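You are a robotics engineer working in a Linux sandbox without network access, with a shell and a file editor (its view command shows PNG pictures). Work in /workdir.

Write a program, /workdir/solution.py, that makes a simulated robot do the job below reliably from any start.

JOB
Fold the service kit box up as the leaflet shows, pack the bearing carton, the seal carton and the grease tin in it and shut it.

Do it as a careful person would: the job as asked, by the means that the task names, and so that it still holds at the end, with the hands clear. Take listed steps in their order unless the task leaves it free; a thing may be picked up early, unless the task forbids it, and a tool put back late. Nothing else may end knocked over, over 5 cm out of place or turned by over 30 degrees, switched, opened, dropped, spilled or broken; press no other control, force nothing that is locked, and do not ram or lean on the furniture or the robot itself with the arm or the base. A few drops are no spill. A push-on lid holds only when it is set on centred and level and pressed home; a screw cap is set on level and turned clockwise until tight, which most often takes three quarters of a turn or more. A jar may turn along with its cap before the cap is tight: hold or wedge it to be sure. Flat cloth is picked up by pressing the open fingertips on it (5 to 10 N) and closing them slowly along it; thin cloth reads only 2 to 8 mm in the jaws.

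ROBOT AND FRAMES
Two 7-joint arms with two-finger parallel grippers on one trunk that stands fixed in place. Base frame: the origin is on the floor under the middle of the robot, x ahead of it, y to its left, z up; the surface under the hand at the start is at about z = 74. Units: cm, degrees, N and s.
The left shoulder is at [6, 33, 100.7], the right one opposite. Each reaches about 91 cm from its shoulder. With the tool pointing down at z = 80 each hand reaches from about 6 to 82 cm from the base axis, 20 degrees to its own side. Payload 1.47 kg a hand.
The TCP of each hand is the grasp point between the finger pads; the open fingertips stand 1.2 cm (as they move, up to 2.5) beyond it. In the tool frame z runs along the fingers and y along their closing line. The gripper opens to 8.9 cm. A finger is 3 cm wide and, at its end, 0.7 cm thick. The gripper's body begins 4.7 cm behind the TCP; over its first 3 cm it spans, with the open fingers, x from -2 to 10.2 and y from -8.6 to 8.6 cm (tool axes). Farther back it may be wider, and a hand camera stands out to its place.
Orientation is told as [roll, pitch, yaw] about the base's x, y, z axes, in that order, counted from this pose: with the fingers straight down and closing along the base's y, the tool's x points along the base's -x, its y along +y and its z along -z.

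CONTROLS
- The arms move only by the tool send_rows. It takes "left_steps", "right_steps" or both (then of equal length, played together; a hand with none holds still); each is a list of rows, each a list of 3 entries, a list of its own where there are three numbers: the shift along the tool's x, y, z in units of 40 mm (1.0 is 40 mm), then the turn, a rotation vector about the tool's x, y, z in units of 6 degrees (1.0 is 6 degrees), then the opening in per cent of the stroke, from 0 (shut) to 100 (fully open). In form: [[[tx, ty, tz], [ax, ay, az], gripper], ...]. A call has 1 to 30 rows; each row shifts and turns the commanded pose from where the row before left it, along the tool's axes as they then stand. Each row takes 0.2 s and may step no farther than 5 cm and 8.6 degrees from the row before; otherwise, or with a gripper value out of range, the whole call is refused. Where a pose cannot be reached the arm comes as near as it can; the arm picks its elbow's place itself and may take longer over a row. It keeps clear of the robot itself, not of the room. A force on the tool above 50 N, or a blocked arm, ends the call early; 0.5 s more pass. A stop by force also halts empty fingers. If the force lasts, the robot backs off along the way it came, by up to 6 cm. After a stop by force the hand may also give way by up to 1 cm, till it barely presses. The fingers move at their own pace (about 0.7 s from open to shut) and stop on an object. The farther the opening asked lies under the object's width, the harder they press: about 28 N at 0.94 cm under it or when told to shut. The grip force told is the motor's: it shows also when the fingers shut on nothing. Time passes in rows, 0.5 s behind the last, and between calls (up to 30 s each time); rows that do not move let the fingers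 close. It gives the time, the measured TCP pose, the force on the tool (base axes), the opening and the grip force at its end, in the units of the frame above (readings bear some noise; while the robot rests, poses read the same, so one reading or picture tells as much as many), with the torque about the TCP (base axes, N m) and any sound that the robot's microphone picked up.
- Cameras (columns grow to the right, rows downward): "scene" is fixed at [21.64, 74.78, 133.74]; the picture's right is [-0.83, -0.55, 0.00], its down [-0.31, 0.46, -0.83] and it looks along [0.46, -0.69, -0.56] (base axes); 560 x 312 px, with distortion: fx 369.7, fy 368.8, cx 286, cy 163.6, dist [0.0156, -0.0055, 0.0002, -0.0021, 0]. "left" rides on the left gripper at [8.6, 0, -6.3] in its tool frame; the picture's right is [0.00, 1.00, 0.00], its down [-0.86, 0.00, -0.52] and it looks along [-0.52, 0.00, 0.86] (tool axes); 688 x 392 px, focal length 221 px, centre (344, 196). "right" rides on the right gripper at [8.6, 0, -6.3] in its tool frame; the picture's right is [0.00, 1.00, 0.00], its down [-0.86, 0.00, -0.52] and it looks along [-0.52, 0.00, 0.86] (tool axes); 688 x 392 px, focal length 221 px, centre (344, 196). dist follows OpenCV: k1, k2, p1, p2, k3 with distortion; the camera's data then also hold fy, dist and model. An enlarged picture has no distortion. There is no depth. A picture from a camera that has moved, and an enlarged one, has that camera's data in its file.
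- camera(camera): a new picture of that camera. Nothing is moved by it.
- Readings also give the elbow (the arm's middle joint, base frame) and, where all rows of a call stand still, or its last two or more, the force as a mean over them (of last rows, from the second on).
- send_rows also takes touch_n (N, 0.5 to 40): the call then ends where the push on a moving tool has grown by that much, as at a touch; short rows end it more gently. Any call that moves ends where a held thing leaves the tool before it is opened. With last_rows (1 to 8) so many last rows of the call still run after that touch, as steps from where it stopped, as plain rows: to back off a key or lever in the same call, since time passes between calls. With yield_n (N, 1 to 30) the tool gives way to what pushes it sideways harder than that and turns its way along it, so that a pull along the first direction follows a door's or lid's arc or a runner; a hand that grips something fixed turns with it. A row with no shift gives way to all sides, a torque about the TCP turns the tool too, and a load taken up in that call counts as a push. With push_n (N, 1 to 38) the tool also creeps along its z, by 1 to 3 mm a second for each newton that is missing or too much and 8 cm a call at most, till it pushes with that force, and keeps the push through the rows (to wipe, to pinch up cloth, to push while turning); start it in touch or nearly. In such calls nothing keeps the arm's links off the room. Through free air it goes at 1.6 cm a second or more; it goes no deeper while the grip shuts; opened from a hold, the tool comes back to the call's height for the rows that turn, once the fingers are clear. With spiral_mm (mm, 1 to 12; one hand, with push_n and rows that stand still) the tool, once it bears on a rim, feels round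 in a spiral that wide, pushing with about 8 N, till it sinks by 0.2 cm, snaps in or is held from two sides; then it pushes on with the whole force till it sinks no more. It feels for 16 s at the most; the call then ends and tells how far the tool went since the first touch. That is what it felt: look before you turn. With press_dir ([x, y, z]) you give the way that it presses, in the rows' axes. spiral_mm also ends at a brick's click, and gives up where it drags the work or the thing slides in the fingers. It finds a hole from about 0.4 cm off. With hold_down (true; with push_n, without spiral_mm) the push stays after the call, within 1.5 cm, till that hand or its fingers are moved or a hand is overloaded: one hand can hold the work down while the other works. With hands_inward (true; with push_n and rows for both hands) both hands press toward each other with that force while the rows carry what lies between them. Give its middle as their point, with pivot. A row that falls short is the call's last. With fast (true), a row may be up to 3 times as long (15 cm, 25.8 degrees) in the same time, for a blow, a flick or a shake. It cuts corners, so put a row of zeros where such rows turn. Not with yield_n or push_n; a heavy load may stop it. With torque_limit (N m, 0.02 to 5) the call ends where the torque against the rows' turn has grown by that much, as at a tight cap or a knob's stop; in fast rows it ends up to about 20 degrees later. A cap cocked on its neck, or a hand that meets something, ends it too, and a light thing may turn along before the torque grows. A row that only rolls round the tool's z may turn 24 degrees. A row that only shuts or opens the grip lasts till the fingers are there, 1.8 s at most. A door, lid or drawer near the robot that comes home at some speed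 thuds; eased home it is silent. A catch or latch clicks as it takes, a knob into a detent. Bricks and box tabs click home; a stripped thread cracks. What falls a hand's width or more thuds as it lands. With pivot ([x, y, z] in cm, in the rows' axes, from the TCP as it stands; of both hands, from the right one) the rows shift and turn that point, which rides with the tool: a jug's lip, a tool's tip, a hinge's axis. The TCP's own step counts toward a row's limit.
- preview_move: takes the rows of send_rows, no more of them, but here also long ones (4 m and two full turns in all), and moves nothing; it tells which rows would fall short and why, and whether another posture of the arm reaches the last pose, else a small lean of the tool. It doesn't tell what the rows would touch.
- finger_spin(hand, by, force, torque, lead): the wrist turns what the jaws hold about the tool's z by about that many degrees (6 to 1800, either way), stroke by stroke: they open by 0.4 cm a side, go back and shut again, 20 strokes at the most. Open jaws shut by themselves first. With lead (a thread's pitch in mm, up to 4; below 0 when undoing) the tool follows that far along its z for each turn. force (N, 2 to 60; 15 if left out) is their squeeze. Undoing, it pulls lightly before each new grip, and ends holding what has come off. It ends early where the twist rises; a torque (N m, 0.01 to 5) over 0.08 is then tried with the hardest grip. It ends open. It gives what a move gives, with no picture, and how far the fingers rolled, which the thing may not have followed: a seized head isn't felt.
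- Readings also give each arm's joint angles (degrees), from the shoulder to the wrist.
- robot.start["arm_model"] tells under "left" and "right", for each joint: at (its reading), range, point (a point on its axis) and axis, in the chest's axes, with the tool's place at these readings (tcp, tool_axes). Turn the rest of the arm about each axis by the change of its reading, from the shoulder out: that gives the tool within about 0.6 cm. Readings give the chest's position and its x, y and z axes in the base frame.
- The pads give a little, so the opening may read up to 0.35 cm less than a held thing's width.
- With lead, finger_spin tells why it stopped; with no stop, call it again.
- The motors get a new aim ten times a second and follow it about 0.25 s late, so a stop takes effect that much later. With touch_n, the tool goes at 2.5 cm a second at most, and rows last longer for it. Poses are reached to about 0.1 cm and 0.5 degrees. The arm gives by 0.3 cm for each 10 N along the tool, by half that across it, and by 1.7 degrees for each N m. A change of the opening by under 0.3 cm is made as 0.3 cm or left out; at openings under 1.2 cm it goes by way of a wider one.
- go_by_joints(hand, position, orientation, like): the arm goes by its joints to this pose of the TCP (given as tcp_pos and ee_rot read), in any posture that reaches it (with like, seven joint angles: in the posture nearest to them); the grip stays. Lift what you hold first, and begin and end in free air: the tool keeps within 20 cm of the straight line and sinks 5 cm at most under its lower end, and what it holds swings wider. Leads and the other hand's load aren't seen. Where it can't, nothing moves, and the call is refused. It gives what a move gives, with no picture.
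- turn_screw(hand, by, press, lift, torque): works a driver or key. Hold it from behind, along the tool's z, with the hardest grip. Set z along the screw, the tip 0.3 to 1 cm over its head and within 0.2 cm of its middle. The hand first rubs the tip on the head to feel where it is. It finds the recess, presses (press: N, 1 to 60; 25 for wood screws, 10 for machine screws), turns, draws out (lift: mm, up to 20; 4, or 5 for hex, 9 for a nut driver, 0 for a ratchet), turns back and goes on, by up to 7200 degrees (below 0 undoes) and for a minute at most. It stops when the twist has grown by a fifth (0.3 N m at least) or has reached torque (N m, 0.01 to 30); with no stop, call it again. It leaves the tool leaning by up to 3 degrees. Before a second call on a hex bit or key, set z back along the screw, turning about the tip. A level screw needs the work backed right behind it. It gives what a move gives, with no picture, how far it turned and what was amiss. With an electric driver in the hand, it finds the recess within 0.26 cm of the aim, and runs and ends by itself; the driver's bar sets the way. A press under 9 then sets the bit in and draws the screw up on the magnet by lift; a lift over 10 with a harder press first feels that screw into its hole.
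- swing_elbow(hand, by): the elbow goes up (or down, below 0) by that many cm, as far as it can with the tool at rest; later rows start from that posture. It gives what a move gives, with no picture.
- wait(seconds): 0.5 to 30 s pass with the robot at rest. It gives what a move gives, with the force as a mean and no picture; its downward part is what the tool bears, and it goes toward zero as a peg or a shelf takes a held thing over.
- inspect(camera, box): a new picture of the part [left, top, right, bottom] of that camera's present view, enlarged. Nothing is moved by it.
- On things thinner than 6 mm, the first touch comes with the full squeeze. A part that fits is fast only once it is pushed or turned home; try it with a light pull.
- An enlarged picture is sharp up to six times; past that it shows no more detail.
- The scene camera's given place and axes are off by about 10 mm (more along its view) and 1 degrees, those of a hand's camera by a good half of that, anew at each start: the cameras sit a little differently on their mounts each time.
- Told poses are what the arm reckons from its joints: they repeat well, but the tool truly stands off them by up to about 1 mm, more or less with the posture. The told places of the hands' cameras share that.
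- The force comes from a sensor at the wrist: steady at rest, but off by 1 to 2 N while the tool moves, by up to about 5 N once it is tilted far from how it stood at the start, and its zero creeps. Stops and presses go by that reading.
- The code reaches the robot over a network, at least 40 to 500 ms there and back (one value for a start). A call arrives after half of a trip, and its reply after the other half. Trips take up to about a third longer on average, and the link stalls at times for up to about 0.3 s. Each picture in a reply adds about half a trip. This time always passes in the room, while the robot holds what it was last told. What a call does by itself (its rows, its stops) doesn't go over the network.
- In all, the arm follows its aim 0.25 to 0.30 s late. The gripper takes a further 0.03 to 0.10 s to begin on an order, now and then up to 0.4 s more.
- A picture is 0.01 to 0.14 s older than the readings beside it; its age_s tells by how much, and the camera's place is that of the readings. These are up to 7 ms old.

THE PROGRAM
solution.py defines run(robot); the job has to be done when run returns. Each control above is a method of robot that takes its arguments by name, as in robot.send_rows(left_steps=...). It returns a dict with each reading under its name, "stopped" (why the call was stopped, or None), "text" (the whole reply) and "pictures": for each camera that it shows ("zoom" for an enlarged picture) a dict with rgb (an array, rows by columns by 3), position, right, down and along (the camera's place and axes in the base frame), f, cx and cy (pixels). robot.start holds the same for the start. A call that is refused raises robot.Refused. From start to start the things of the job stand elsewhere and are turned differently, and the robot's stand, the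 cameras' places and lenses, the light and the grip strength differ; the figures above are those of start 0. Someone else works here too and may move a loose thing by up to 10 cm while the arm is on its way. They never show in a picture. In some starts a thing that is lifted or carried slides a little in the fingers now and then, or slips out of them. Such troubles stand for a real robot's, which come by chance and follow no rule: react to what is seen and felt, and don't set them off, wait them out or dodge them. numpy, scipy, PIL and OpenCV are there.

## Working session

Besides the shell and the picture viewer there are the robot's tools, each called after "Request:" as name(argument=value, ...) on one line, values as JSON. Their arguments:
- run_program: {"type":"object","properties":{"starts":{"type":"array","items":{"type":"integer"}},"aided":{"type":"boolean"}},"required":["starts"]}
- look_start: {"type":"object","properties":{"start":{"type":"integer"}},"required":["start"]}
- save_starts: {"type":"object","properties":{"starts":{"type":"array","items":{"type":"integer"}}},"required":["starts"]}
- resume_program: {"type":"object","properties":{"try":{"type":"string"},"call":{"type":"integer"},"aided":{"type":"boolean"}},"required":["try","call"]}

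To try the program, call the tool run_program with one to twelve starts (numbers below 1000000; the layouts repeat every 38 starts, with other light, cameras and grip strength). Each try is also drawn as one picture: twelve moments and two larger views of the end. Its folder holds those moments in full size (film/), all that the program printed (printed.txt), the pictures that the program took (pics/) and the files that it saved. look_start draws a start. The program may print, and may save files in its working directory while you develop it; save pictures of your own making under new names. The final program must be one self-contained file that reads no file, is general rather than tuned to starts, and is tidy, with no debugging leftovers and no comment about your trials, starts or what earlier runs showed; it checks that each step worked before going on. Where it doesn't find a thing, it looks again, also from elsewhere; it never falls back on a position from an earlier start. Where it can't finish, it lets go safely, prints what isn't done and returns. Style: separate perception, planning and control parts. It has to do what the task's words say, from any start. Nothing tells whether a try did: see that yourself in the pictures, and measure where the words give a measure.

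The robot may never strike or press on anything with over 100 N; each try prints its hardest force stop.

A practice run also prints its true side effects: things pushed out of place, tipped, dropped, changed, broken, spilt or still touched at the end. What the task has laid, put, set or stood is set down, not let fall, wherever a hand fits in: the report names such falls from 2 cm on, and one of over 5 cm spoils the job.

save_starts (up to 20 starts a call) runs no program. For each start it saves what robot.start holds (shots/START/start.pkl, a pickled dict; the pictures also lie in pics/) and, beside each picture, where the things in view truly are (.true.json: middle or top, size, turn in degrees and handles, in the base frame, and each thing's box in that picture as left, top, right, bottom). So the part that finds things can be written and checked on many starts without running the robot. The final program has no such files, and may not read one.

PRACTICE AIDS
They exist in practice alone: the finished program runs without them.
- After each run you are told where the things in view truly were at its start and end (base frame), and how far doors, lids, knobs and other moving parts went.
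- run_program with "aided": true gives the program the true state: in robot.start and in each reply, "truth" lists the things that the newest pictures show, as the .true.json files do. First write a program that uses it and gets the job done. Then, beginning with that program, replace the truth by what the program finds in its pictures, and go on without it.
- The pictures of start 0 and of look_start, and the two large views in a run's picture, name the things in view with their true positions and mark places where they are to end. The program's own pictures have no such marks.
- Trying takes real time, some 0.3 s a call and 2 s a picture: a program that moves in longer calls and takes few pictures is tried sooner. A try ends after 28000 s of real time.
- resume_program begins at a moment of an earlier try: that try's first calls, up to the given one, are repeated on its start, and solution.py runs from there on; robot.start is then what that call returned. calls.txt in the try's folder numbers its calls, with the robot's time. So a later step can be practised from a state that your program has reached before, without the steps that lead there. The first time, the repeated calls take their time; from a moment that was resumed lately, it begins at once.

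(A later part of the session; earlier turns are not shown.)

```bash
cd /workdir && cat dev/model.py dev/util.py dev/prim.py
```

```text
MODEL={'arm_model': {'left': {'at': [44.07, -17.2, -7.09, 119.02, -2.09, 77.98, -142.44], 'range': [[-175.0, 175.0], [-116.0, 118.0], [-175.0, 175.0], [-3.0, 181.0], [-175.0, 175.0], [-95.0, 178.0], [-175.0, 175.0]], 'point': [[6.0, 33.0, 0.0], [6.0, 33.0, 0.0], [-0.23, 39.03, 27.99], [3.8, 36.03, 29.53], [31.74, 14.77, 30.02], [31.74, 14.77, 30.02], [37.76, 10.1, 20.33]], 'axis': [[0.0, 0.0, -1.0], [0.6955, 0.7185, 0.0], [0.2125, -0.2057, -0.9553], [0.6055, 0.795, -0.0365], [-0.7737, 0.5988, 0.2069], [0.6119, 0.7909, -0.0007], [-0.0007, 0.0015, 1.0]], 'slides': [False, False, False, False, False, False, False], 'tcp': [37.77, 10.08, 5.35], 'tool_axes': [[-1.0, 0.0029, -0.0007], [0.0029, 1.0, -0.0015], [0.0007, -0.0015, -1.0]]}, 'right': {'at': [72.97, -46.87, -39.85, 124.7, -27.99, 94.06, -138.83], 'range': [[-175.0, 175.0], [-116.0, 118.0], [-175.0, 175.0], [-3.0, 181.0], [-175.0, 175.0], [-95.0, 178.0], [-175.0, 175.0]], 'point': [[6.0, -33.0, 0.0], [6.0, -33.0, 0.0], [-0.26, -53.45, 20.03], [3.76, -51.8, 22.97], [31.53, -32.4, 32.25], [31.53, -32.4, 32.25], [37.26, -27.41, 22.55]], 'axis': [[0.0, 0.0, 1.0], [-0.9562, 0.2928, 0.0], [-0.2137, -0.6978, 0.6837], [-0.6058, 0.6437, 0.4676], [0.7517, 0.6556, 0.0714], [-0.6572, 0.7537, -0.0006], [0.0008, -0.0001, -1.0]], 'slides': [False, False, False, False, False, False, False], 'tcp': [37.28, -27.41, 7.57], 'tool_axes': [[-1.0, 0.0014, -0.0008], [0.0014, 1.0, -0.0001], [0.0008, -0.0001, -1.0]]}}, 'chest position': [0.0, 0.01, 100.7], 'chest axes': [[1.0, -0.0002, 0.0], [0.0002, 1.0, 0.0], [0.0, 0.0, 1.0]]}


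# ---------------------------------------------------------------- dev only
SH={'left side':'LS','right side':'RS','left front ear':'LFE','right front ear':'RFE','left back ear':'LBE','right back ear':'RBE','front wall':'FW','wall top':'WT','inner wall':'IW','back wall':'BW','lid':'LID','left lid wing':'LW','right lid wing':'RW','lid flap':'FL','':'box'}
import pickle,os
def mkrig(robot):
    if 'arm_model' not in robot.start:
        robot.start.update(MODEL)
    g=Rig(robot); plain=g.call
    def call(c,**k):
        r=plain(c,**k); seen(g)
        for l in r['text'].split('\n'):
            if re.search('(?i)short|near as|clear of|sound|click|thud|crack',l): print('   !!',l[:200])
        return r
    g.call=call; seen(g); return g
CACHE={}
def seen(g):
    CACHE.update(fresh(g))
def truth(g): return CACHE
def fresh(g):
    out={}
    for t in g.reading.get('truth') or []:
        n=t['name'].replace('service kit box','').strip(); out[SH.get(n,n)]=t
    return out
def pic(g,c,box=None):
    r=g.call('camera',camera=c) if box is None else g.call('inspect',camera=c,box=[int(x) for x in box])
    return r['pictures'][c if box is None else 'zoom']
def ang(g,*names):
    T=fresh(g)
    names=names or [k for k in SH.values() if k in T and k!='box' and abs(T[k]['now'])>0.6]
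    s=' '.join(f"{n}={T[n]['now']:.1f}" for n in names if n in T)
    if 'box' in T and names!=FR: s+=f" box {T['box']['centre']} {T['box']['yaw']}"+(f" tilt {T['box']['tilt']}" if T['box']['tilt'] else '')
    snd=re.findall(r'(?im)^.*(?:sound|click|thud|crack).*$',g.reading['text'])
    return s
class TB:
    def __init__(s,x,y,yaw): s.o=vec(x,y,74.0); s.R=turn(UP,yaw); s.yaw=yaw
    def P(s,*p): return s.o+s.R@np.array(p if len(p)==3 else p[0],float)
    def D(s,*p): return s.R@np.array(p if len(p)==3 else p[0],float)
    def inv(s,p): return s.R.T@(np.array(p)-s.o)
def truebox(g):
    T=fresh(g); T=T if 'box' in T else truth(g); c=np.array(T['box']['centre'][:2]); a=T['box']['yaw']
    ref={'BW':(0,8.15),'FW':(0,-8.15),'LS':(-9.15,0),'RS':(9.15,0)}
    A=[(0,0)];B=[c]
    for n,p in ref.items():
        if n in T: A.append(p);B.append(T[n]['pivot'][:2])
    if 'BW' in T and 'LID' in T:
        v=8.15+3.81*cos(T['BW']['now']); A.append((0,v));B.append(T['LID']['pivot'][:2])
        if 'FL' in T: A.append((0,v+15.3*cos(T['BW']['now']+T['LID']['now'])));B.append(T['FL']['pivot'][:2])
    A=np.array(A,float);B=np.array(B,float)
    if len(A)>2:
        A0=A-A.mean(0);B0=B-B.mean(0)
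        a=np.degrees(np.arctan2((A0[:,0]*B0[:,1]-A0[:,1]*B0[:,0]).sum(),(A0*B0).sum()))
    c=B.mean(0)-turn(UP,a)[:2,:2]@A.mean(0)
    return TB(c[0],c[1],a)
def st(g,arm,B,tag='',off=(0,0,0),*names):
    p,R=arm.pose
    print(tag,arm.hand[0],'tip',B.inv(arm.tip+R@np.array(off,float)).round(2),'F',(B.R.T@arm.force).round(1),'w',arm.width,(g.reading['stopped'] or '')[:70],'|',ang(g,*names))
def at(point,R,w=0,off=(0,0,0)):
    return point-R@(vec(0,0,tip_length(w))+off),R,w
class Crease:
    """Cross-section through a level crease: s runs inward from it, z up from the table."""
    def __init__(s,o,n,cam,L):
        s.o=np.array(o,float); s.n=unit(n); e=np.cross(UP,s.n); s.e=e if e@np.array(cam,float)>0 else -e; s.L=L
    def D(s,q): return s.n*q[0]+UP*q[1]
    def P(s,q): return s.o+s.D(q)
    def R(s,tau): return tool_axes(-s.n*sin(tau)-UP*cos(tau),s.e)
    def on(s,phi,r,out=0.15): return vec(-r*cos(phi)-out*sin(phi),0.15+r*sin(phi)-out*cos(phi))
    def grip(s,q,tau,w,y):
        """tool pose with the point y (cm inward along the closing line) of the tip line at q"""
        R=s.R(tau); return s.P(np.array(q)-y*vec(cos(tau),-sin(tau)))-R[:,2]*tip_length(w),R,w
    def read(s,arm):
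        p,R=arm.pose; w=arm.width; y=R[:,1]*np.sign(R[:,1]@s.n); m=arm.tip-s.o
        A=m-y*w/2; Bq=m+y*w/2; F=arm.force
        return f"A {A@s.n:.2f},{A[2]:.2f} B {Bq@s.n:.2f},{Bq[2]:.2f} tau {np.degrees(np.arcsin(-y[2])):.1f} w {w} g {arm.read('grasp_force')} F {F@s.n:.1f},{F[2]:.1f},{F@s.e:.1f} {(arm.rig.reading['stopped'] or '')[:60]}"
def hover(arm,pose,z=86):
    p=pose[0].copy(); p[2]=max(p[2]+5,z)
    if arm.aim[0][2]<z-1: arm.shift(UP*(z-arm.aim[0][2]))
    arm.travel(p,pose[1])
def heave(g,arm,getS,name,end,Fa,Fp,back,high=0.0,alpha=6,verbose=False):
    S=getS(); L=S.L; w=5
    hover(arm,S.grip((-L-0.6,0),-alpha,w,-w/2)); pic(g,arm.hand); S=getS()
    cz=TIP_THICKNESS*sin(alpha)
    corner=lambda:(arm.tip-S.o)@S.n-arm.width/2*cos(alpha)
    arm.move(*S.grip((-L-0.5,cz+1),-alpha,w,-w/2),rows=4); F0=arm.force; arm.move(*S.grip((-L-0.5,cz-0.1),-alpha,w,-w/2),rows=3)
    z=arm.tip[2]-arm.width/2*sin(alpha)-S.o[2]; print(' down',S.read(arm))
    S.o=S.o+UP*(z-cz)
    def pose(q,F): return arm.loaded(S.grip(q,-alpha,w,-w/2),-S.D(F),S.P(q))
    for _ in range(4):
        arm.follow(between(arm.aim,pose((-L,cz+0.04),(Fa,0)),rows=3)); print(' edge',S.read(arm))
        push=-(arm.force-F0)@S.n
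        S.o=S.o+S.n*(Fa-push)*0.07
        if abs(Fa-push)<0.8: break
    def arc(phi):
        f=Fp*min(1,phi/10)
        q=S.on(phi,L,0.15-cz-0.04-high)-vec(0,high)
        return pose(q,Fa*vec(cos(phi),-sin(phi))+f*vec(sin(phi),cos(phi)))
    n=int(max(12,end*L/57/1.0))
    way=[arc(x) for x in end*np.linspace(0,1,n+1)[1:]**1.3]
    for i in range(0,n,5 if verbose else 30):
        arm.follow(way[i:i+(5 if verbose else 30)]); print(' heave',S.read(arm),ang(g,name))
    way=[arc(x) for x in np.linspace(end,back,8)[1:]]
    arm.follow(way+between(way[-1],(way[-1][0]-S.n*2.5,way[-1][1]),rows=3)); print(' heaved',ang(g,name))
    if truth(g)[name]['now']<3: raise SystemExit
def hold(g,H,B,u,v,lean,N,z=0.3,cam=None):
    R=B.R@tool_axes(-UP-vec(*lean,0),vec(0,np.sign(lean[1]),0) if cam is None else vec(*cam,0))
    low=vec(-1.5*np.sign(R[2,0]) if abs(R[2,0])>0.02 else 0,0,0)
    hover(H,at(B.P(u,v,0),R,0,low))
    H.move(*at(B.P(u,v,z+0.6),R,0,low),rows=5)
    H.touch(-UP*1.5,step=0.3)
    H.press_down(N,B.P(u,v,z))
def lift(g,arm,getS,name,alpha=15,end=112,Fp=5.7):
    S=getS(); L=S.L; w=5
    hover(arm,S.grip((-L-0.6,0),-alpha,w,-w/2)); pic(g,arm.hand); S=getS(); rest=truth(g)[name]['now']
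    cz=TIP_THICKNESS*sin(alpha)
    face=vec(-sin(alpha),cos(alpha)); m=min(1.0,(S.on(rest,L)[1]-cz-0.05)/cos(alpha)); q=S.on(rest,L)-face*m-vec(0.7,0)
    arm.move(*S.grip(q+[0,1.5],-alpha,w,-w/2),rows=4); arm.move(*S.grip(q,-alpha,w,-w/2),rows=3)
    way=[]; r=L-0.8
    for phi in np.r_[rest,rest,np.arange(rest+3,end,4),end]:
        f=Fp*min(1,(phi-rest+1)/12); k=np.clip((phi-45)/(45-alpha),0,1)
        gam=(alpha+14)*(1-k)+k*(90-phi)
        q=S.on(phi,L)-face*(m*(1-k)+0.8*k) if phi<90-alpha else S.on(phi,r)
        F=f/sin(gam+phi)*(1+k*0.15)
        way.append(arm.loaded(S.grip(q,-alpha,w,-w/2),-S.D((F*cos(gam),F*sin(gam))),S.P(q)))
    for i in range(0,len(way),15):
        arm.follow(way[i:i+15]); print(' lift',S.read(arm),ang(g,name))
    arm.shift(-S.n*3+UP*1.5,rows=3); print(' lifted',ang(g,name))
def overbend(g,arm,getS,name,end,Fp=5.0,more=()):
    S=getS(); L=S.L; r=L-0.6; rest=truth(g)[name]['now']; t=TIP_THICKNESS
    first=S.on(rest,r)-vec(0.9,0)
    arm.shift(UP*3,opening=0,rows=4); arm.move(*S.grip(first+[0,3],0,0,t)); arm.move(*S.grip(first,0,0,t))
    way=[]
    for phi in np.r_[np.arange(rest,end,8),end]:
        F=Fp*(phi-rest)/(end-rest); q=S.on(phi,r)
        way.append(arm.loaded(S.grip(q,0,0,t),-S.D((F*sin(phi),F*cos(phi))),S.P(q)))
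    arm.follow(way); print(' over',S.read(arm),ang(g,name,*more))
    arm.follow(way[-2::-2]+[S.grip(first,0,0,t),S.grip(first+[0,3],0,0,t)]); print(' bent',ang(g,name,*more))
def release(H):
    if hasattr(H,'touched'): H.let_up()
    else: H.shift(UP*1.0,rows=3); H.shift(UP*9,rows=8)
```

```bash
cd /workdir && cat dev/prim2.py dev/prim3.py
```

```text
def heave(g,arm,getS,name,end,Fa=9.0,Fp=1.2,high=0.0,alpha=4,verbose=False):
    S=getS(); L=S.L; w=5
    hover(arm,S.grip((-L-0.8,0),-alpha,w,-w/2)); pic(g,arm.hand); S=getS()
    cz=TIP_THICKNESS*sin(alpha)
    arm.move(*S.grip((-L-0.8,cz+1),-alpha,w,-w/2),rows=4); F0=arm.force; arm.move(*S.grip((-L-0.8,cz-0.1),-alpha,w,-w/2),rows=4)
    z=arm.tip[2]-arm.width/2*sin(alpha)-S.o[2]
    if verbose: print(' down',S.read(arm))
    S.o=S.o+UP*(z-cz)
    def arc(phi,give):
        f=Fp*min(1,phi/12); rad=vec(cos(phi),-sin(phi))
        q=S.on(phi,L,0.15-cz-0.01-high)-vec(0,high)+give*rad
        return arm.loaded(S.grip(q,-alpha,w,-w/2),-S.D(Fa*rad+f*vec(sin(phi),cos(phi))),S.P(q))
    def push(phi): return -(arm.force-F0)@S.D((cos(phi),-sin(phi)))
    for r in np.arange(-L-0.6,-L+1.0,0.2):
        arm.move(*S.grip((r,cz+0.01),-alpha,w,-w/2),rows=2)
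        if push(0)>1.5: break
    S.o=S.o+S.n*((arm.tip-S.o)@S.n-arm.width/2*cos(alpha)+L); give=0
    for _ in range(4):
        arm.follow(between(arm.aim,arc(0,give),rows=4))
        if abs(Fa-push(0))<1: break
        give+=np.clip((Fa-push(0))*0.05,-0.3,0.3)
    print(' edge',round(r+L,2),round(give,2),S.read(arm))
    phis=np.r_[0,1.5,4,7,10,13,16,20,np.arange(25,end,5),end]
    for a,b in zip(phis,phis[1:]):
        arm.follow([arc(x,give) for x in np.linspace(a,b,7)[1:]])
        if verbose: print(' heave',round(give,2),S.read(arm),ang(g,name)[:10])
        if push(b)<0.3: print('LOST',b); raise SystemExit
        give+=np.clip((Fa-push(b))*0.04,-0.15,0.15)
    top=ang(g,name)[:10]
    way=[arc(x,give*x/end) for x in np.linspace(end,8,24)[1:]]
    arm.follow(way+between(way[-1],(way[-1][0]-S.n*2.5,way[-1][1]),rows=6)); print(' heaved',round(give,2),top,ang(g,name))
def side(g,k,v=0,L=3.8,d=1,cam=-1):
    def f():
        B=truebox(g); return Crease(B.P(9.15*k,v,0),B.D(-k*d,0,0),B.D(0,cam,0),L)
    return f
def wing(g,k,v=20,L=3.15,d=1,cam=1):
    def f():
        B=truebox(g); return Crease(B.P(8.7*k,v,0),B.D(-k*d,0,0),B.D(0,cam,0),L)
    return f
def park(arm,y=30):
    if arm.aim[0][2]<90: arm.shift(UP*(90-arm.aim[0][2]))
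    arm.move(vec(48,-5+arm.side*y,94))
def need(g,name,lo,hi=200):
    a=truth(g)[name]['now']
    if not lo<a<hi: print('FAILED',name,a); raise SystemExit
def leaned(B,k,pose,deg):
    o=B.P(9.15*k,0,0.15); T=turn(B.D(0,k,0),deg); return (o+T@(pose[0]-o),T@pose[1])+tuple(pose[2:])
def grip_side(g,arm,k,v,cam,lean,out=0):
    B=truebox(g); R=B.R@tool_axes(-UP-vec(0,cam*np.tan(np.radians(lean)),0),vec(0,cam,0))
    grip=B.P(9.15*k,v,1.5+1.5*sin(lean)); P=lambda up,w:leaned(B,k,at(grip+UP*up,R,w),out)
    hover(arm,P(0,4),z=84); arm.move(*P(3.5,4),rows=4); arm.move(*P(0,4),rows=4); arm.move(*P(0,0),rows=6); arm.loose=leaned(B,k,at(grip,R,4),-1); arm.upright=leaned(B,k,at(grip,R,0),-1)
def ungrip(arm): arm.move(*arm.upright,rows=4); arm.move(*arm.loose,rows=4); arm.shift(UP*7,rows=4)
def ear(g,arm,k,e,name,end,out=7):
    B=truebox(g); rest=truth(g)[name]['now']; H=vec(9.15*k,7.82*e,0); R=tool_axes(-UP,B.D(0,e,0)); z=2.3
    def pose(beta,gap=0.0,up=0.0):
        d,m=vec(-k*sin(beta),e*cos(beta),0),vec(k*cos(beta),e*sin(beta),0)
        c=H+2.7*d+m*(0.15+gap+0.3*abs(m[0])+1.5*abs(m[1]))
        face=c[0]+0.3*k
        w=max(k*(H[0]-face)+0.15+np.interp(beta,[95,125],[1.5,0.05])+gap,0.3) if beta>90 else 4.05+gap
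        if beta<90: w=np.interp(beta,[0,50],[1.5,w])
        p=leaned(B,k,(B.P(face+k*w/2,c[1],z+up),R),out)[0]
        return at(p,leaned(B,k,(p,R),np.interp(beta,[60,120],[0,out]))[1],w)
    hover(arm,pose(rest,1.2),z=84); arm.move(*pose(rest,1.2,3),rows=4); arm.move(*pose(rest,1.2),rows=4)
    arm.follow([pose(b) for b in np.r_[np.arange(rest,end,8),end]]); peak=truth(g)[name]['now']
    arm.follow([pose(b) for b in np.arange(end,65,-10)]+[pose(65,0,x) for x in (1,2,3,4)]); print(' eared',rest,peak,ang(g,name,'LS','RS'))
    need(g,name,65)
def front(g,L=8.15):
    def f():
        B=truebox(g); return Crease(B.P(0,-8.15,0),B.D(0,1,0),B.D(1,0,0),L)
    return f
FR=('FW','WT','IW','LS','RS','LFE','RFE')
def hook(g,arm,getS,gamma=25):
    S=getS(); rest=truth(g)['FW']['now']; t=TIP_THICKNESS; r=3.4
    first=S.on(rest,7.3)-vec(1.2,0)
    arm.shift(UP*3,opening=0,rows=4); arm.move(*S.grip(first+[0,3],0,0,t)); arm.move(*S.grip(first,0,0,t))
    pts=[(S.on(p,7.3),(0,0)) for p in np.r_[np.arange(rest,90,8),90]]
    pts+=[(vec(0,3.82)+S.on(90+a,r+0.2),5*vec(cos(a),-sin(a))) for a in np.arange(8,90+gamma+1,8)]
    way=[arm.loaded(S.grip(q,0,0,t),-S.D(f),S.P(q)) for q,f in pts]
    for i in range(0,len(way),4):
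        arm.follow(way[i:i+4]); print(' hook',S.read(arm),ang(g,*FR)[:75])
    arm.follow(way[-2::-2]+[S.grip(first,0,0,t),S.grip(first+[0,3],0,0,t)]); print(' hooked',ang(g,*FR))
def tip_up(g,P,arm,name,hinge,inward,k,v,cam,lean=0,end=50,back=24):
    """P pins the panel; arm pinches side k at v and turns the blank about the hinge."""
    B=truebox(g); grip_side(g,arm,k,v,cam,lean)
    o=B.P(*hinge,0.15); axis=np.cross(B.D(*inward,0),UP); p0,R0=arm.aim
    def arc(phi):
        T=turn(axis,phi); return o+T@(p0-o),T@R0
    for a,b in ((0,15),(15,32),(32,end),(end,back)):
        arm.follow([arc(x) for x in np.linspace(a,b,9)[1:]]); st(g,arm,B,' tip',(0,0,0),name,'BW','LID')
    release(P)
    arm.follow([arc(x) for x in np.linspace(back,0,9)[1:]]); ungrip(arm); print(' tipped',ang(g))
def squash(g,arm,getS,name,N,r=3.0,dwell=0,fast=False,more=()):
    S=getS(); rest=truth(g)[name]['now']; t=TIP_THICKNESS
    top=S.L-0.6; first=S.on(min(rest,85),top)-vec(1.0,0)
    hover(arm,S.grip(first,0,0,t),z=82); arm.move(*S.grip(first,0,0,t),rows=4)
    way=[S.grip(S.on(p,np.interp(p,[110,150],[top,r])),0,0,t) for p in np.arange(rest,151,8)]
    arm.follow(way); base=arm.aim; log=''
    for i in range(8):
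        f=arm.force[2]
        if f>N-2: break
        want=min(N,f+14); tip=arm.tip
        goal=arm.loaded((vec(*base[0][:2],arm.pose[0][2]-(0.25 if f<12 else 0)),base[1]),want*UP,tip)
        arm.follow(between(arm.aim,goal,rows=4)); log+=f" {arm.force[2]:.0f}N:{truth(g)[name]['now']:.0f}"
    if dwell: g.call('wait',seconds=dwell)
    print(' squash',N,r,dwell,fast,log,S.read(arm),ang(g,name,*more)[:32])
    if fast: arm.follow([S.grip(S.on(115,3.2),0,0,t),S.grip(first,0,0,t),S.grip(first+[0,3],0,0,t)])
    else: arm.follow(between(arm.aim,way[-1],rows=3)+way[::-1]+[S.grip(first,0,0,t),S.grip(first+[0,3],0,0,t)])
    print('   ->',ang(g,name,*more)[:32])
def roll(g,arm,getS):
    S=getS(); T=truth(g); fw,wt,iw=(T[n]['now'] for n in FR[:3])
    def two(a,b):
        d=b-a; return S.grip(a,-np.degrees(np.arctan2(d[1],d[0])),np.linalg.norm(d),-np.linalg.norm(d)/2)
    tilt=58; wide=8.6*vec(cos(tilt),sin(tilt)); a=S.on(fw,3.2)-vec(1.0,0)
    first=two(a,a+wide); back=first[1][:,2]*-7
    hover(arm,(first[0]+back,first[1]),z=86); arm.move(first[0]+back,*first[1:],rows=4); arm.move(*first,rows=6); print(' at',S.read(arm),ang(g,*FR))
    arm.follow([two(S.on(p,3.2),S.on(p,3.2)+wide) for p in np.linspace(fw,90,9)]); print(' up',S.read(arm),ang(g,*FR))
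    def inner(total,r=3.0):
        w=min(90,wt+(total-wt-iw)*0.7); return vec(0,3.97)+0.67*vec(sin(w),cos(w))+S.on(90+total,r)-vec(0,0.15)
    t0=wt+iw-10; a=S.on(90,3.2); b=inner(t0)
    arm.follow(between(arm.aim,two(a,b),rows=6)); print(' in',S.read(arm),ang(g,*FR))
    way=[]
    for total in np.r_[np.arange(t0,176,6),178]:
        b=inner(total); za=np.interp(total,[t0,90,130,150,180],[3.3,2.0,1.6,1.5,b[1]])
        way.append(two(vec(-0.15,min(za,b[1])),b))
    for i in range(0,len(way),4):
        arm.follow(way[i:i+4]); print(' roll',S.read(arm),ang(g,*FR))
    arm.move(*S.grip((0.33,1.0),0,0,0),rows=4); print(' shut',S.read(arm),ang(g,*FR))
    arm.move(*S.grip((0.33,1.0),0,4,0),rows=4); arm.shift(UP*6); print(' rolled',ang(g,*FR))
def flap(g,L=3.04,cam=1):
    def f():
        B=truebox(g); return Crease(B.P(0,27.26,0),B.D(0,-1,0),B.D(cam,0,0),L)
    return f
def grip_front(g,arm,u,lean,cam=1):
    B=truebox(g); R=B.R@tool_axes(-UP+vec(np.tan(np.radians(lean)),0,0),vec(cam,0,0))
    grip=B.P(u,-7.82,1.5+1.5*abs(sin(lean)))
    hover(arm,at(grip,R,4),z=84); arm.move(*at(grip+UP*3.5,R,4),rows=4); arm.move(*at(grip,R,4),rows=4); arm.move(*at(grip+UP*.3,R,0),rows=6)
    arm.loose=at(grip,R,4); arm.upright=arm.aim
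def tip2(g,P,arm,name,hinge,inward,end=50,back=24,up=0.0):
    B=truebox(g); o=B.P(*hinge,0.15); axis=np.cross(B.D(*inward,0),UP); p0,R0=arm.aim
    def arc(phi):
        T=turn(axis,phi); return o+T@(p0-o)+UP*up*sin(phi),T@R0
    for a,b in ((0,15),(15,32),(32,end)):
        arm.follow([arc(x) for x in np.linspace(a,b,9)[1:]])
    release(P)
    arm.follow([arc(x) for x in np.linspace(end,0,14)[1:]]); ungrip(arm); print(' tipped',ang(g,name,'BW','LID'))
LD=('BW','LID','LW','RW','FL','LBE','RBE')
def lidpose(B,bw,lid,r,lean,gap=0):
    t=bw+lid; d=vec(0,cos(t),sin(t)); n=vec(0,sin(t),-cos(t))
    c=vec(0,8.15+3.81*cos(bw),0.15+3.81*sin(bw))+r*d+n*(0.15+gap)
    R=tool_axes(vec(0,-sin(lean),-cos(lean)),vec(0,-1,0))
    return at(B.P(c+n*1.5*abs(R[:,0]@n)),B.R@R)
def raise_lid(g,K,end=55):
    B=truebox(g); S=flap(g)(); fl=truth(g)['FL']['now']; q=S.on(fl,1.3,0); tau=fl-90
    hover(K,S.grip(q,tau,4,0),z=84); K.move(*S.grip(S.on(fl,4.5,0),tau,4,0),rows=3); K.move(*S.grip(q,tau,4,0),rows=4); K.move(*S.grip(q,tau,0,0),rows=6)
    o=B.P(0,8.15,0.15); p0,R0=K.aim
    def arc(phi):
        T=turn(B.D(1,0,0),phi); return o+T@(p0-o),T@R0
    K.follow([arc(x) for x in np.linspace(0,end,14)[1:]]); st(g,K,B,' up',(0,0,0),*LD)
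    K.follow([arc(x) for x in np.linspace(end,end*0.55,6)[1:]]); K.shift(UP*0,opening=4,rows=4); K.shift(-K.aim[1][:,2]*6); st(g,K,B,' off',(0,0,0),*LD)
def pack(g,arm,name,size,u,v,along,known):
    c=np.array(known[0]); yaw=known[1]; B=truebox(g)
    Rp=tool_axes(-UP,B.D(*along,0)); a0=np.degrees(np.arctan2(Rp[1,0],Rp[0,0]))
    R=turn(UP,wrap(yaw-a0,90))@Rp if yaw is not None else Rp
    w=size+2; grab=at(vec(c[0],c[1],74.25),R,size); log=name
    hover(arm,grab,z=88); arm.move(grab[0]+UP*3,R,w,rows=4); arm.move(grab[0],R,w,rows=4); F0=arm.force
    arm.move(grab[0],R,size-0.5,rows=5)
    for dz in (0,0.5,1.5,3,6):
        arm.shift(UP*dz,rows=3); log+=f" | w {arm.width} g {arm.read('grasp_force')} {(arm.force-F0)[2]:.1f} {(g.reading['stopped'] or '')[:50]}"
    print(log)
    put=at(B.P(u,v,0.55),Rp,size); arm.move(put[0]+UP*11,Rp); arm.move(put[0]+UP*0.6,Rp,rows=5); arm.touch(-UP*1.0,2.5); print('  put',arm.width,B.inv(arm.tip).round(2))
    arm.move(arm.aim[0],Rp,size+0.9,rows=4); arm.shift(UP*12)
def shut(g,F,K,lean=0.3):
    B=truebox(g); R=B.R@tool_axes(vec(0,lean,-1),vec(0,-1,0)); top=B.P(0,-8.3,4.1); P=at(top,R,0,(-0.9,0,0))
    F.shift(UP*4,opening=0); hover(F,P); F.move(P[0]+UP*0.7,R,0,rows=4); F.touch(-UP*1.5,step=0.3); F.press_down(22,top)
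    B=truebox(g); bw=truth(g)['BW']['now']
    first=lidpose(B,bw,0,14.0,55,1.5); out=first[0]-first[1][:,2]*5
    K.shift(UP*8); K.shift(B.D(0,20,0),opening=0); K.travel(out+B.D(0,3,5),first[1]); K.move(out+B.D(0,3,0)); K.move(*first)
    K.follow([lidpose(B,x,0,np.interp(x,[40,90],[14,10]),55) for x in np.linspace(bw,90,20)])
    K.move(*lidpose(B,90,0,5,55),rows=6)
    K.follow([lidpose(B,93,x-3,5,np.interp(x,[0,60],[55,25])) for x in np.linspace(0,60,20)]); st(g,K,B,' lid',(0,0,0),*LD[:2],'LBE','FL'); pic(g,'scene')
    tuck(g,F,K)
def tuck(g,F,K):
    B=truebox(g); V=B.R@tool_axes(-UP,vec(0,-1,0)); face=lambda v,z:at(B.P(0,v,z),V,0,(-1.5,0,0))
    F.let_up(0.6); F.shift(B.D(0,-3.5,0)); F.move(*face(-10.5,4.4)); st(g,K,B,' free',(0,0,0),*LD[:2],'FL')
    K.follow([lidpose(B,91,x,5,25) for x in np.linspace(60,75,6)]); st(g,K,B,' 75',(0,0,0),*LD[:2],'FL')
    for v in (-9,-8.2,-7.6,-7.0):
        F.move(*face(v,4.4),rows=4); st(g,F,B,f' F{v}',(-1.5,0,0),*LD[:2],'FL'); print('    K',(B.R.T@K.force).round(1))
    for x in (80,85,90,94):
        K.follow([lidpose(B,91,x,5,25)]*3); st(g,K,B,f' {x}',(0,0,0),*LD[:2],'FL')
        if truth(g)['LID']['now']>83 or K.force[2]>20: break
    F.shift(B.D(0,-3,1)); F.shift(UP*5); pic(g,'right')
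    for x in (90,94,98,102):
        K.follow([lidpose(B,91,x,5,25)]*3); st(g,K,B,f' {x}',(0,0,0),*LD[:2],'FL')
        if K.force[2]>16: break
    K.shift(UP*1.5,rows=6); K.shift(UP*12,rows=10); pic(g,'scene'); print(ang(g,*LD)); g.call('wait',seconds=30); pic(g,'scene'); print(ang(g,*LD))
```

```bash
cd /workdir && for f in f6 f7 f8 f9 f10 f11 f12 f16 f17; do echo "#--- $f"; cat dev/$f.py; done; cat tools/plane.py tools/mont.py; cat /tmp/col.py; ls shots/0 shots/0/pics; cat shots/0/pics/000_scene.json; head -c 2500 shots/0/pics/000_scene.true.json
```

```text
#--- f6
def run(robot):
    g=mkrig(robot); F,K=g.arms['right'],g.arms['left']
    pic(g,'scene')
    hold(g,F,truebox(g),0,-10.0,(0,-0.5),30); st(g,F,truebox(g),'hold')
    tip_up(g,F,K,'FW',(0,-8.15),(0,1),-1,2,1,lean=20)
    park(F); pic(g,'scene')
    hold(g,K,truebox(g),0,2.0,(0,0.4),30); st(g,K,truebox(g),'hold')
    lift(g,F,front(g),'FW',alpha=15,end=90,Fp=2)
    hook(g,F,front(g)); pic(g,'right')
#--- f7
def squash(g,arm,getS,name,N,r=3.0,dwell=0,fast=False,more=()):
    S=getS(); rest=truth(g)[name]['now']; t=TIP_THICKNESS
    first=S.on(min(rest,85),3.2)-vec(1.0,0)
    hover(arm,S.grip(first,0,0,t),z=82); arm.move(*S.grip(first,0,0,t),rows=4)
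    way=[S.grip(S.on(p,np.interp(p,[110,150],[3.2,r])),0,0,t) for p in np.arange(rest,151,8)]
    arm.follow(way); base=arm.aim; log=''
    for i in range(8):
        f=arm.force[2]
        if f>N-2: break
        want=min(N,f+14); tip=arm.tip
        goal=arm.loaded((vec(*base[0][:2],arm.pose[0][2]-(0.25 if f<12 else 0)),base[1]),want*UP,tip)
        arm.follow(between(arm.aim,goal,rows=4)); log+=f" {arm.force[2]:.0f}N:{truth(g)[name]['now']:.0f}"
    if dwell: g.call('wait',seconds=dwell)
    print(' squash',N,r,dwell,fast,log,S.read(arm),ang(g,name,*more)[:32])
    if fast: arm.follow([S.grip(S.on(115,3.2),0,0,t),S.grip(first,0,0,t),S.grip(first+[0,3],0,0,t)])
    else: arm.follow(between(arm.aim,way[-1],rows=3)+way[::-1]+[S.grip(first,0,0,t),S.grip(first+[0,3],0,0,t)])
    print('   ->',ang(g,name,*more)[:32])
def run(robot):
    g=mkrig(robot); F,K=g.arms['right'],g.arms['left']
    pic(g,'right'); S=side(g,1,-2.5); m=('RFE',)
    squash(g,F,S,'RS',30,more=m)
    squash(g,F,S,'RS',30,fast=True,more=m)
    squash(g,F,S,'RS',30,dwell=20,more=m)
    squash(g,F,S,'RS',42,more=m)
    squash(g,F,S,'RS',42,r=1.8,more=m)
    squash(g,F,S,'RS',42,dwell=20,more=m)
#--- f8
def run(robot):
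    g=mkrig(robot); F,K=g.arms['right'],g.arms['left']
    release(K); pic(g,'scene')
    for n in ('RFE','LFE','RBE','LBE'): CACHE[n]={'now':-45}
    for k,c in ((-1,'L'),(1,'R')):
        F.shift(vec(0,-4,3)); grip_side(g,K,k,2.5,1,22,7); ear(g,F,k,-1,c+'FE',155); ungrip(K); K.shift(vec(0,4,2))
        grip_side(g,F,k,-2.5,-1,22,7); ear(g,K,k,1,c+'BE',155); ungrip(F)
    pic(g,'scene'); print(ang(g))
    hold(g,F,truebox(g),2,-10.0,(0,-0.6),30)
    tip_up(g,F,K,'FW',(0,-8.15),(0,1),-1,3,1,lean=30)
    need(g,'FW',8); park(F); pic(g,'scene')
    hold(g,K,truebox(g),0,4.0,(0,0.4),30); st(g,K,truebox(g),'hold')
    lift(g,F,front(g),'FW',alpha=15,end=90,Fp=2)
    need(g,'FW',30); hook(g,F,front(g),gamma=15); pic(g,'right')
    roll(g,F,front(g)); pic(g,'right')
#--- f9
def run(robot):
    g=mkrig(robot); F,K=g.arms['right'],g.arms['left']; arm=F
    pic(g,'right'); S=front(g)()
    def go(a,b,z,n=3):
        for _ in range(3):
            if not arm.move(*S.grip((a,z),0,b-a,-(b-a)/2),rows=n): break
        print(' go',b,z,S.read(arm),ang(g,*FR[:3]))
    print(S.read(arm),ang(g,*FR))
    go(-0.1,3.2,1.3); go(-0.1,2.9,0.55); go(-0.1,2.4,0.5); go(-0.1,2.0,0.65); go(-0.1,1.6,0.8); go(-0.1,1.2,0.85); go(-0.1,0.8,0.85)
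    go(0.3,0.3,0.85); go(0.3,0.3,0.5); pic(g,'right')
    go(-0.3,1.3,0.5); go(-1.5,2.5,0.5); arm.shift(UP*6); print(ang(g,*FR))
#--- f10
def run(robot):
    g=mkrig(robot); F,K=g.arms['right'],g.arms['left']; arm=F
    pic(g,'right'); S=front(g)()
    print([k for k in g.reading if 'sound' in k.lower()], [k for k in g.reading])
    print({k:v for k,v in truth(g)['IW'].items()})
    arm.move(*S.grip((0.6,6),0,0,0),rows=5)
    arm.move(*S.grip((0.6,4.7),0,0,0),rows=3)
    for z in np.arange(4.4,3.0,-0.2):
        arm.move(*S.grip((0.6,z),0,0,0),rows=2); print(round(z,2),S.read(arm),ang(g,*FR[:3]))
        if arm.force[2]>30: break
    print(g.reading['text'][:1500])
    arm.shift(UP*6); print(ang(g,*FR))
#--- f11
def run(robot):
    g=mkrig(robot); F,K=g.arms['right'],g.arms['left']
    release(K); pic(g,'scene'); pic(g,'left')
    for k,n in ((-1,'LW'),(1,'RW')):
        hold(g,K,truebox(g),10.5*k,20,(0.12*k,0.3),24,cam=(0,1))
        grip_front(g,F,-6*k,-20*-k)
        tip2(g,K,F,n,(8.7*k,0),(-k,0),end=45,up=0.6); pic(g,'left'); need(g,n,8)
    hold(g,K,truebox(g),0,29,(0,0.35),24,cam=(1,0))
    grip_side(g,F,-1,0,-1,20)
    tip2(g,K,F,'FL',(0,27.26),(0,-1),end=45); pic(g,'left'); print(ang(g))
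#--- f12
def run(robot):
    g=mkrig(robot); F,K=g.arms['right'],g.arms['left']
    pic(g,'scene'); K.shift(vec(0,12,0))
    hold(g,F,truebox(g),0,15.5,(0,-0.45),30); st(g,F,truebox(g),'hold')
    for n,S in (('LW',wing(g,-1,22)),('RW',wing(g,1,22)),('FL',flap(g))):
        lift(g,K,S,n,end=90,Fp=4); need(g,n,30)
        squash(g,K,S,n,15,r=2.4,dwell=3)
    release(F); pic(g,'left'); print(ang(g))
#--- f16
def run(robot):
    g=mkrig(robot); F,K=g.arms['right'],g.arms['left']
    pic(g,'scene')
    K.shift(UP*5,opening=0); F.shift(UP*0.5,rows=3); F.shift(UP*8); F.shift(vec(0,-12,2))
    hold(g,K,truebox(g),-1,10.2,(0,0.8),24,cam=(1,0),z=0.7)
    grip_side(g,F,-1,-4,-1,35)
    tip2(g,K,F,'BW',(0,8.15),(0,-1),end=62); pic(g,'scene'); need(g,'BW',15)
    park(K)
    pack(g,F,'bearing',5,-3.6,-2.3,(1,0),((48.8,-34.0),114))
    pack(g,F,'seal',4.4,3.6,-2.3,(1,0),((58.8,-47.4),176)); park(F)
    pack(g,K,'tin',4.5,0,3.5,(0,1),((73.7,26.6),None)); pic(g,'scene')
    shut(g,F,K)
#--- f17
def run(robot):
    g=mkrig(robot); F,K=g.arms['right'],g.arms['left']
    pic(g,'scene'); shut(g,F,K)
import json,cv2,numpy as np
def loadpic(f):
    c=json.load(open(f[:-4]+'.json')); c={k:(np.array(v) if isinstance(v,list) else v) for k,v in c.items()}
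    c['rgb']=cv2.imread(f)[:,:,::-1].copy(); return c
def proj(c,P):
    d=P-c['position']; z=d@c['along']
    return np.stack([c['cx']+c['f']*(d@c['right'])/z,c['cy']+c['f']*(d@c['down'])/z],-1)
def ortho(c,o,ex,ey,xr,yr,s):
    xs=np.arange(xr[0],xr[1],1/s);ys=np.arange(yr[1],yr[0],-1/s)
    P=np.array(o)+xs[None,:,None]*np.array(ex)+ys[:,None,None]*np.array(ey)
    uv=(proj(c,P)-0.5).astype(np.float32)
    return cv2.remap(c['rgb'],uv[...,0],uv[...,1],cv2.INTER_CUBIC)
def grid(im,xr,yr,s,step=1,col=(0,255,0)):
    ov=im.copy()
    for x in np.arange(np.ceil(xr[0]),xr[1],step):
        X=int(round((x-xr[0])*s)); cv2.line(ov,(X,0),(X,im.shape[0]),col,1)
    for y in np.arange(np.ceil(yr[0]),yr[1],step):
        Y=int(round((yr[1]-y)*s)); cv2.line(ov,(0,Y),(im.shape[1],Y),col,1)
    im=cv2.addWeighted(ov,.3,im,.7,0)
    for x in np.arange(np.ceil(xr[0]),xr[1],step): cv2.putText(im,'%g'%x,(int((x-xr[0])*s)-4,10),0,.33,(255,0,0),1)
    for y in np.arange(np.ceil(yr[0]),yr[1],step): cv2.putText(im,'%g'%y,(0,int((yr[1]-y)*s)+4),0,.33,(255,0,0),1)
    return im
import sys,cv2,numpy as np
# usage: mont.py out cols [rot] [s=scale] files...
a=sys.argv[1:]; out=a[0]; cols=int(a[1]); fs=a[2:]; rot=False; sc=1
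if fs[0]=='rot': rot=True; fs=fs[1:]
if fs[0].startswith('s='): sc=float(fs[0][2:]); fs=fs[1:]
ims=[]
for f in fs:
    i=cv2.imread(f)
    if rot: i=i[::-1,::-1].copy()
    i=cv2.resize(i,None,fx=sc,fy=sc,interpolation=cv2.INTER_AREA if sc<1 else cv2.INTER_CUBIC)
    cv2.putText(i,f.split('/')[-1][:-4],(3,14),0,0.5,(0,255,255),1)
    ims.append(i)
H=max(i.shape[0] for i in ims);W=max(i.shape[1] for i in ims)
rows=(len(ims)+cols-1)//cols
m=np.zeros((H*rows,W*cols,3),np.uint8)
for k,i in enumerate(ims): m[k//cols*H:k//cols*H+i.shape[0],k%cols*W:k%cols*W+i.shape[1]]=i
cv2.imwrite(out,m)
import pickle,numpy as np,json,glob,cv2,sys
sys.path.insert(0,'tools'); from plane import *
S={}
for s in range(38):
  for h in ('left','right'):
    f=f'shots/{s}/pics/000_{h}.png'; c=loadpic(f); t=json.load(open(f[:-4]+'.true.json')); t=t if isinstance(t,list) else t['things']
    im=c['rgb'].astype(float); R,G,B=im[...,0],im[...,1],im[...,2]
    def add(n,px):
        if len(px)>8: S.setdefault(n,[]).append(np.median(px,0))
    add('table',im[(B-R)/(B+R+1)>0.15])
    for x in t:
        l,tp,r,b=x['box']; p=im[max(tp,0):b,max(l,0):r].reshape(-1,3); r_,g_,b_=p.T
        if x['name']=='service kit box': add('card',p[(r_-b_)>30])
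        if x['name']=='bearing carton': add('red',p[(r_>1.8*g_)&(r_>50)]); add('white',p[p.min(1)>140])
        if x['name']=='seal carton': add('green',p[(g_>1.2*r_)&(g_>b_)&(g_>30)])
        if x['name']=='grease tin': add('yellow',p[(r_>2*b_)&(r_>120)])
for n,v in S.items():
    v=np.array(v); R,G,B=v.T
    f=lambda a:f"{a.min():.2f}..{np.median(a):.2f}..{a.max():.2f}"
    print(n,len(v),np.median(v,0),'R',f(R),'B/R',f(B/R),'G/R',f(G/R),'B/G',f(B/G))
shots/0:
pics
start.pkl

shots/0/pics:
000_left.json
000_left.png
000_left.true.json
000_right.json
000_right.png
000_right.true.json
000_scene.json
000_scene.png
000_scene.true.json
{"position": [21.64, 74.78, 133.74], "right": [-0.8321, -0.5546, 0.0], "down": [-0.3091, 0.4638, -0.8303], "along": [0.4605, -0.6909, -0.5573], "f": 369.7, "cx": 286.0, "cy": 163.6, "fy": 368.8, "dist": [0.0156, -0.0055, 0.0002, -0.0021, 0], "model": "radial", "age_s": 0.091}{"time_s": 0.0, "things": [{"name": "service kit box", "centre": [62.7, -1.0, 74.1], "size": [18.3, 16.3, 0.3], "yaw": -16.0, "tilt": 0, "foot_top_z": [74.0, 74.3], "box": [272, 144, 358, 193]}, {"name": "bearing carton", "centre": [73.8, -20.1, 74.8], "size": [5.0, 5.0, 1.7], "yaw": -1.0, "tilt": 0, "foot_top_z": [74.0, 75.7], "box": [304, 120, 322, 134]}, {"name": "service kit box inside", "top": [62.7, -0.9, 74.3], "size": [15.6, 12.6], "yaw": -16.0}, {"name": "seal carton", "centre": [60.1, -33.5, 74.8], "size": [4.4, 4.4, 1.6], "yaw": -165.0, "tilt": 0, "foot_top_z": [74.0, 75.6], "box": [360, 117, 376, 129]}, {"name": "grease tin", "centre": [65.6, 46.7, 74.9], "size": [4.5, 4.5, 1.7], "yaw": -20.0, "tilt": 0, "foot_top_z": [74.0, 75.7], "box": [166, 261, 191, 284]}, {"name": "service kit box inner wall", "centre": [58.6, -14.9, 74.1], "handles": [[58.3, -16.0, 74.1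]], "moves": "turns", "axis": [-0.96, 0.28, 0.0], "pivot": [59.1, -13.1, 74.1], "now": 0.0, "shut_open": [90.0, 0.0], "box": [327, 139, 375, 164]}, {"name": "service kit box left front ear", "centre": [49.2, -7.7, 74.1], "handles": [[49.5, -9.6, 74.1]], "moves": "turns", "axis": [-0.96, 0.28, 0.0], "pivot": [49.8, -5.4, 74.1], "now": 0.0, "shut_open": [90.0, 0.0], "box": [358, 164, 376, 176]}, {"name": "service kit box wall top", "centre": [59.2, -12.8, 74.1], "moves": "turns", "axis": [-0.96, 0.28, 0.0], "pivot": [59.3, -12.5, 74.1], "now": 0.0, "shut_open": [90.0, 0.0], "box": [323, 139, 367, 164]}, {"name": "service kit box front wall", "centre": [59.8, -10.7, 74.1], "moves": "turns", "axis": [-0.96, 0.28, 0.0], "pivot": [60.4, -8.8, 74.1], "now": -0.0, "shut_open": [90.0, 0.0], "box": [314, 139, 367, 170]}, {"name": "service kit box left back ear", "centre": [54.9, 11.7, 74.1], "handles": [[56.1, 13.0, 74.1]], "moves": "turns", "axis": [0.96, -0.28, 0.0], "pivot": [54.2, 9.6, 74.1], "now": 0.0, "shut_open": [90.0, 0.0], "box": [304, 193, 327, 205]}, {"name": "service kit box left lid wing", "centre": [58.6, 20.9, 74.1], "handles": [[58.1, 21.9, 74.1]], "moves": "turns", "axis": [0.28, 0.96, 0.0], "pivot": [59.9, 20.3, 74.1], "now": 0.0, "shut_open": [90.0, 0.0], "box": [257, 199, 304, 230]}, {"name": "service kit box right front ear", "centre": [70.4, -13.9, 74.1], "handles": [[69.5, -15.5, 74.1]], "moves": "turns", "axis": [-0.96, 0.28, 0.0], "pivot": [71.1, -11.7, 74.1], "now": 0.0, "shut_open": [90.0, 0.0], "box": [304, 136, 322, 144]}, {"name": "service kit box left side", "centre"
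```

View /workdir/start0/pics/000_scene.png

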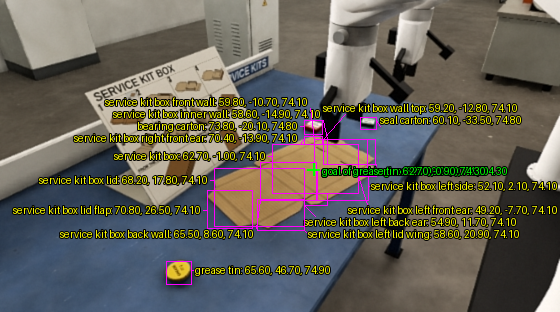

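```bash
cd /workdir && sed -i "s/        l,tp,r,b=x\['box'\]/        if 'box' not in x: continue\n        l,tp,r,b=x['box']/" /tmp/col.py && python3 /tmp/col.py; python3 tools/mont.py v/m.png 2 rot shots/0/pics/000_left.png shots/0/pics/000_right.png shots/15/pics/000_left.png shots/15/pics/000_right.png shots/4/pics/000_left.png shots/4/pics/000_right.png; cat tools/poses.json | head -c 1200
```

```text
table 76 [ 72.   96.  129.5] R 53.00..72.00..110.00 B/R 1.44..1.70..2.28 G/R 1.15..1.29..1.53 B/G 1.19..1.33..1.49
card 76 [175.  146.   94.5] R 127.00..175.00..221.00 B/R 0.45..0.53..0.67 G/R 0.74..0.81..0.91 B/G 0.59..0.65..0.73
red 76 [116.    34.75  37.25] R 65.00..116.00..163.00 B/R 0.06..0.31..0.50 G/R 0.06..0.29..0.47 B/G 0.78..1.05..1.46
white 76 [250.  234.5 230.5] R 199.00..250.00..255.00 B/R 0.68..0.95..1.05 G/R 0.74..0.96..1.01 B/G 0.92..0.99..1.04
green 72 [ 58.75 107.    81.  ] R 9.50..58.75..96.50 B/R 1.13..1.36..2.68 G/R 1.36..1.79..5.63 B/G 0.48..0.73..0.90
yellow 63 [218. 188.  44.] R 167.00..218.00..255.00 B/R 0.14..0.20..0.36 G/R 0.76..0.87..0.99 B/G 0.17..0.23..0.41
{"0": [62.68127305555317, -1.029018882219082, -16.42959304971288], "1": [50.130698766126635, 6.187524726626487, -13.657279634432639], "2": [63.88856387401502, -2.249458628212288, 22.420846477465513], "3": [65.41315490388345, -19.80673263340138, 1.0327091599991127], "4": [51.94547907503968, 21.70663493027905, 178.02931374137313], "5": [53.39241414970486, -17.39337937682879, 11.05403828219892], "6": [61.7722231363084, -0.8618810615141923, 173.01237830704534], "7": [51.83513973801472, 0.06460867086369304, 17.62558825182956], "8": [66.56648971135486, -0.20557146786580294, 7.054694257462852], "9": [50.2666742972837, -4.486127141033521, 11.92075598348654], "10": [54.45187440235497, 8.745771846936545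, 150.04401894853515], "11": [58.2446321315862, -14.375638799983939, 14.629701990482436], "12": [57.63629497071682, -11.103230591465337, 1.0840149693062207], "13": [52.02109847106259, 4.049509307583737, -159.5801814497936], "14": [56.08649807796011, -0.11420885680976944, 173.53745404286218], "15": [42.01540258946912, -15.377825523956366, 15.52049082619533], "16": [60.00294952241277, 4.30198072282189, 147.21678092729977], "17": [53.75855146701251, -8.431640160490751, 16.60482260352945], "18": [
```

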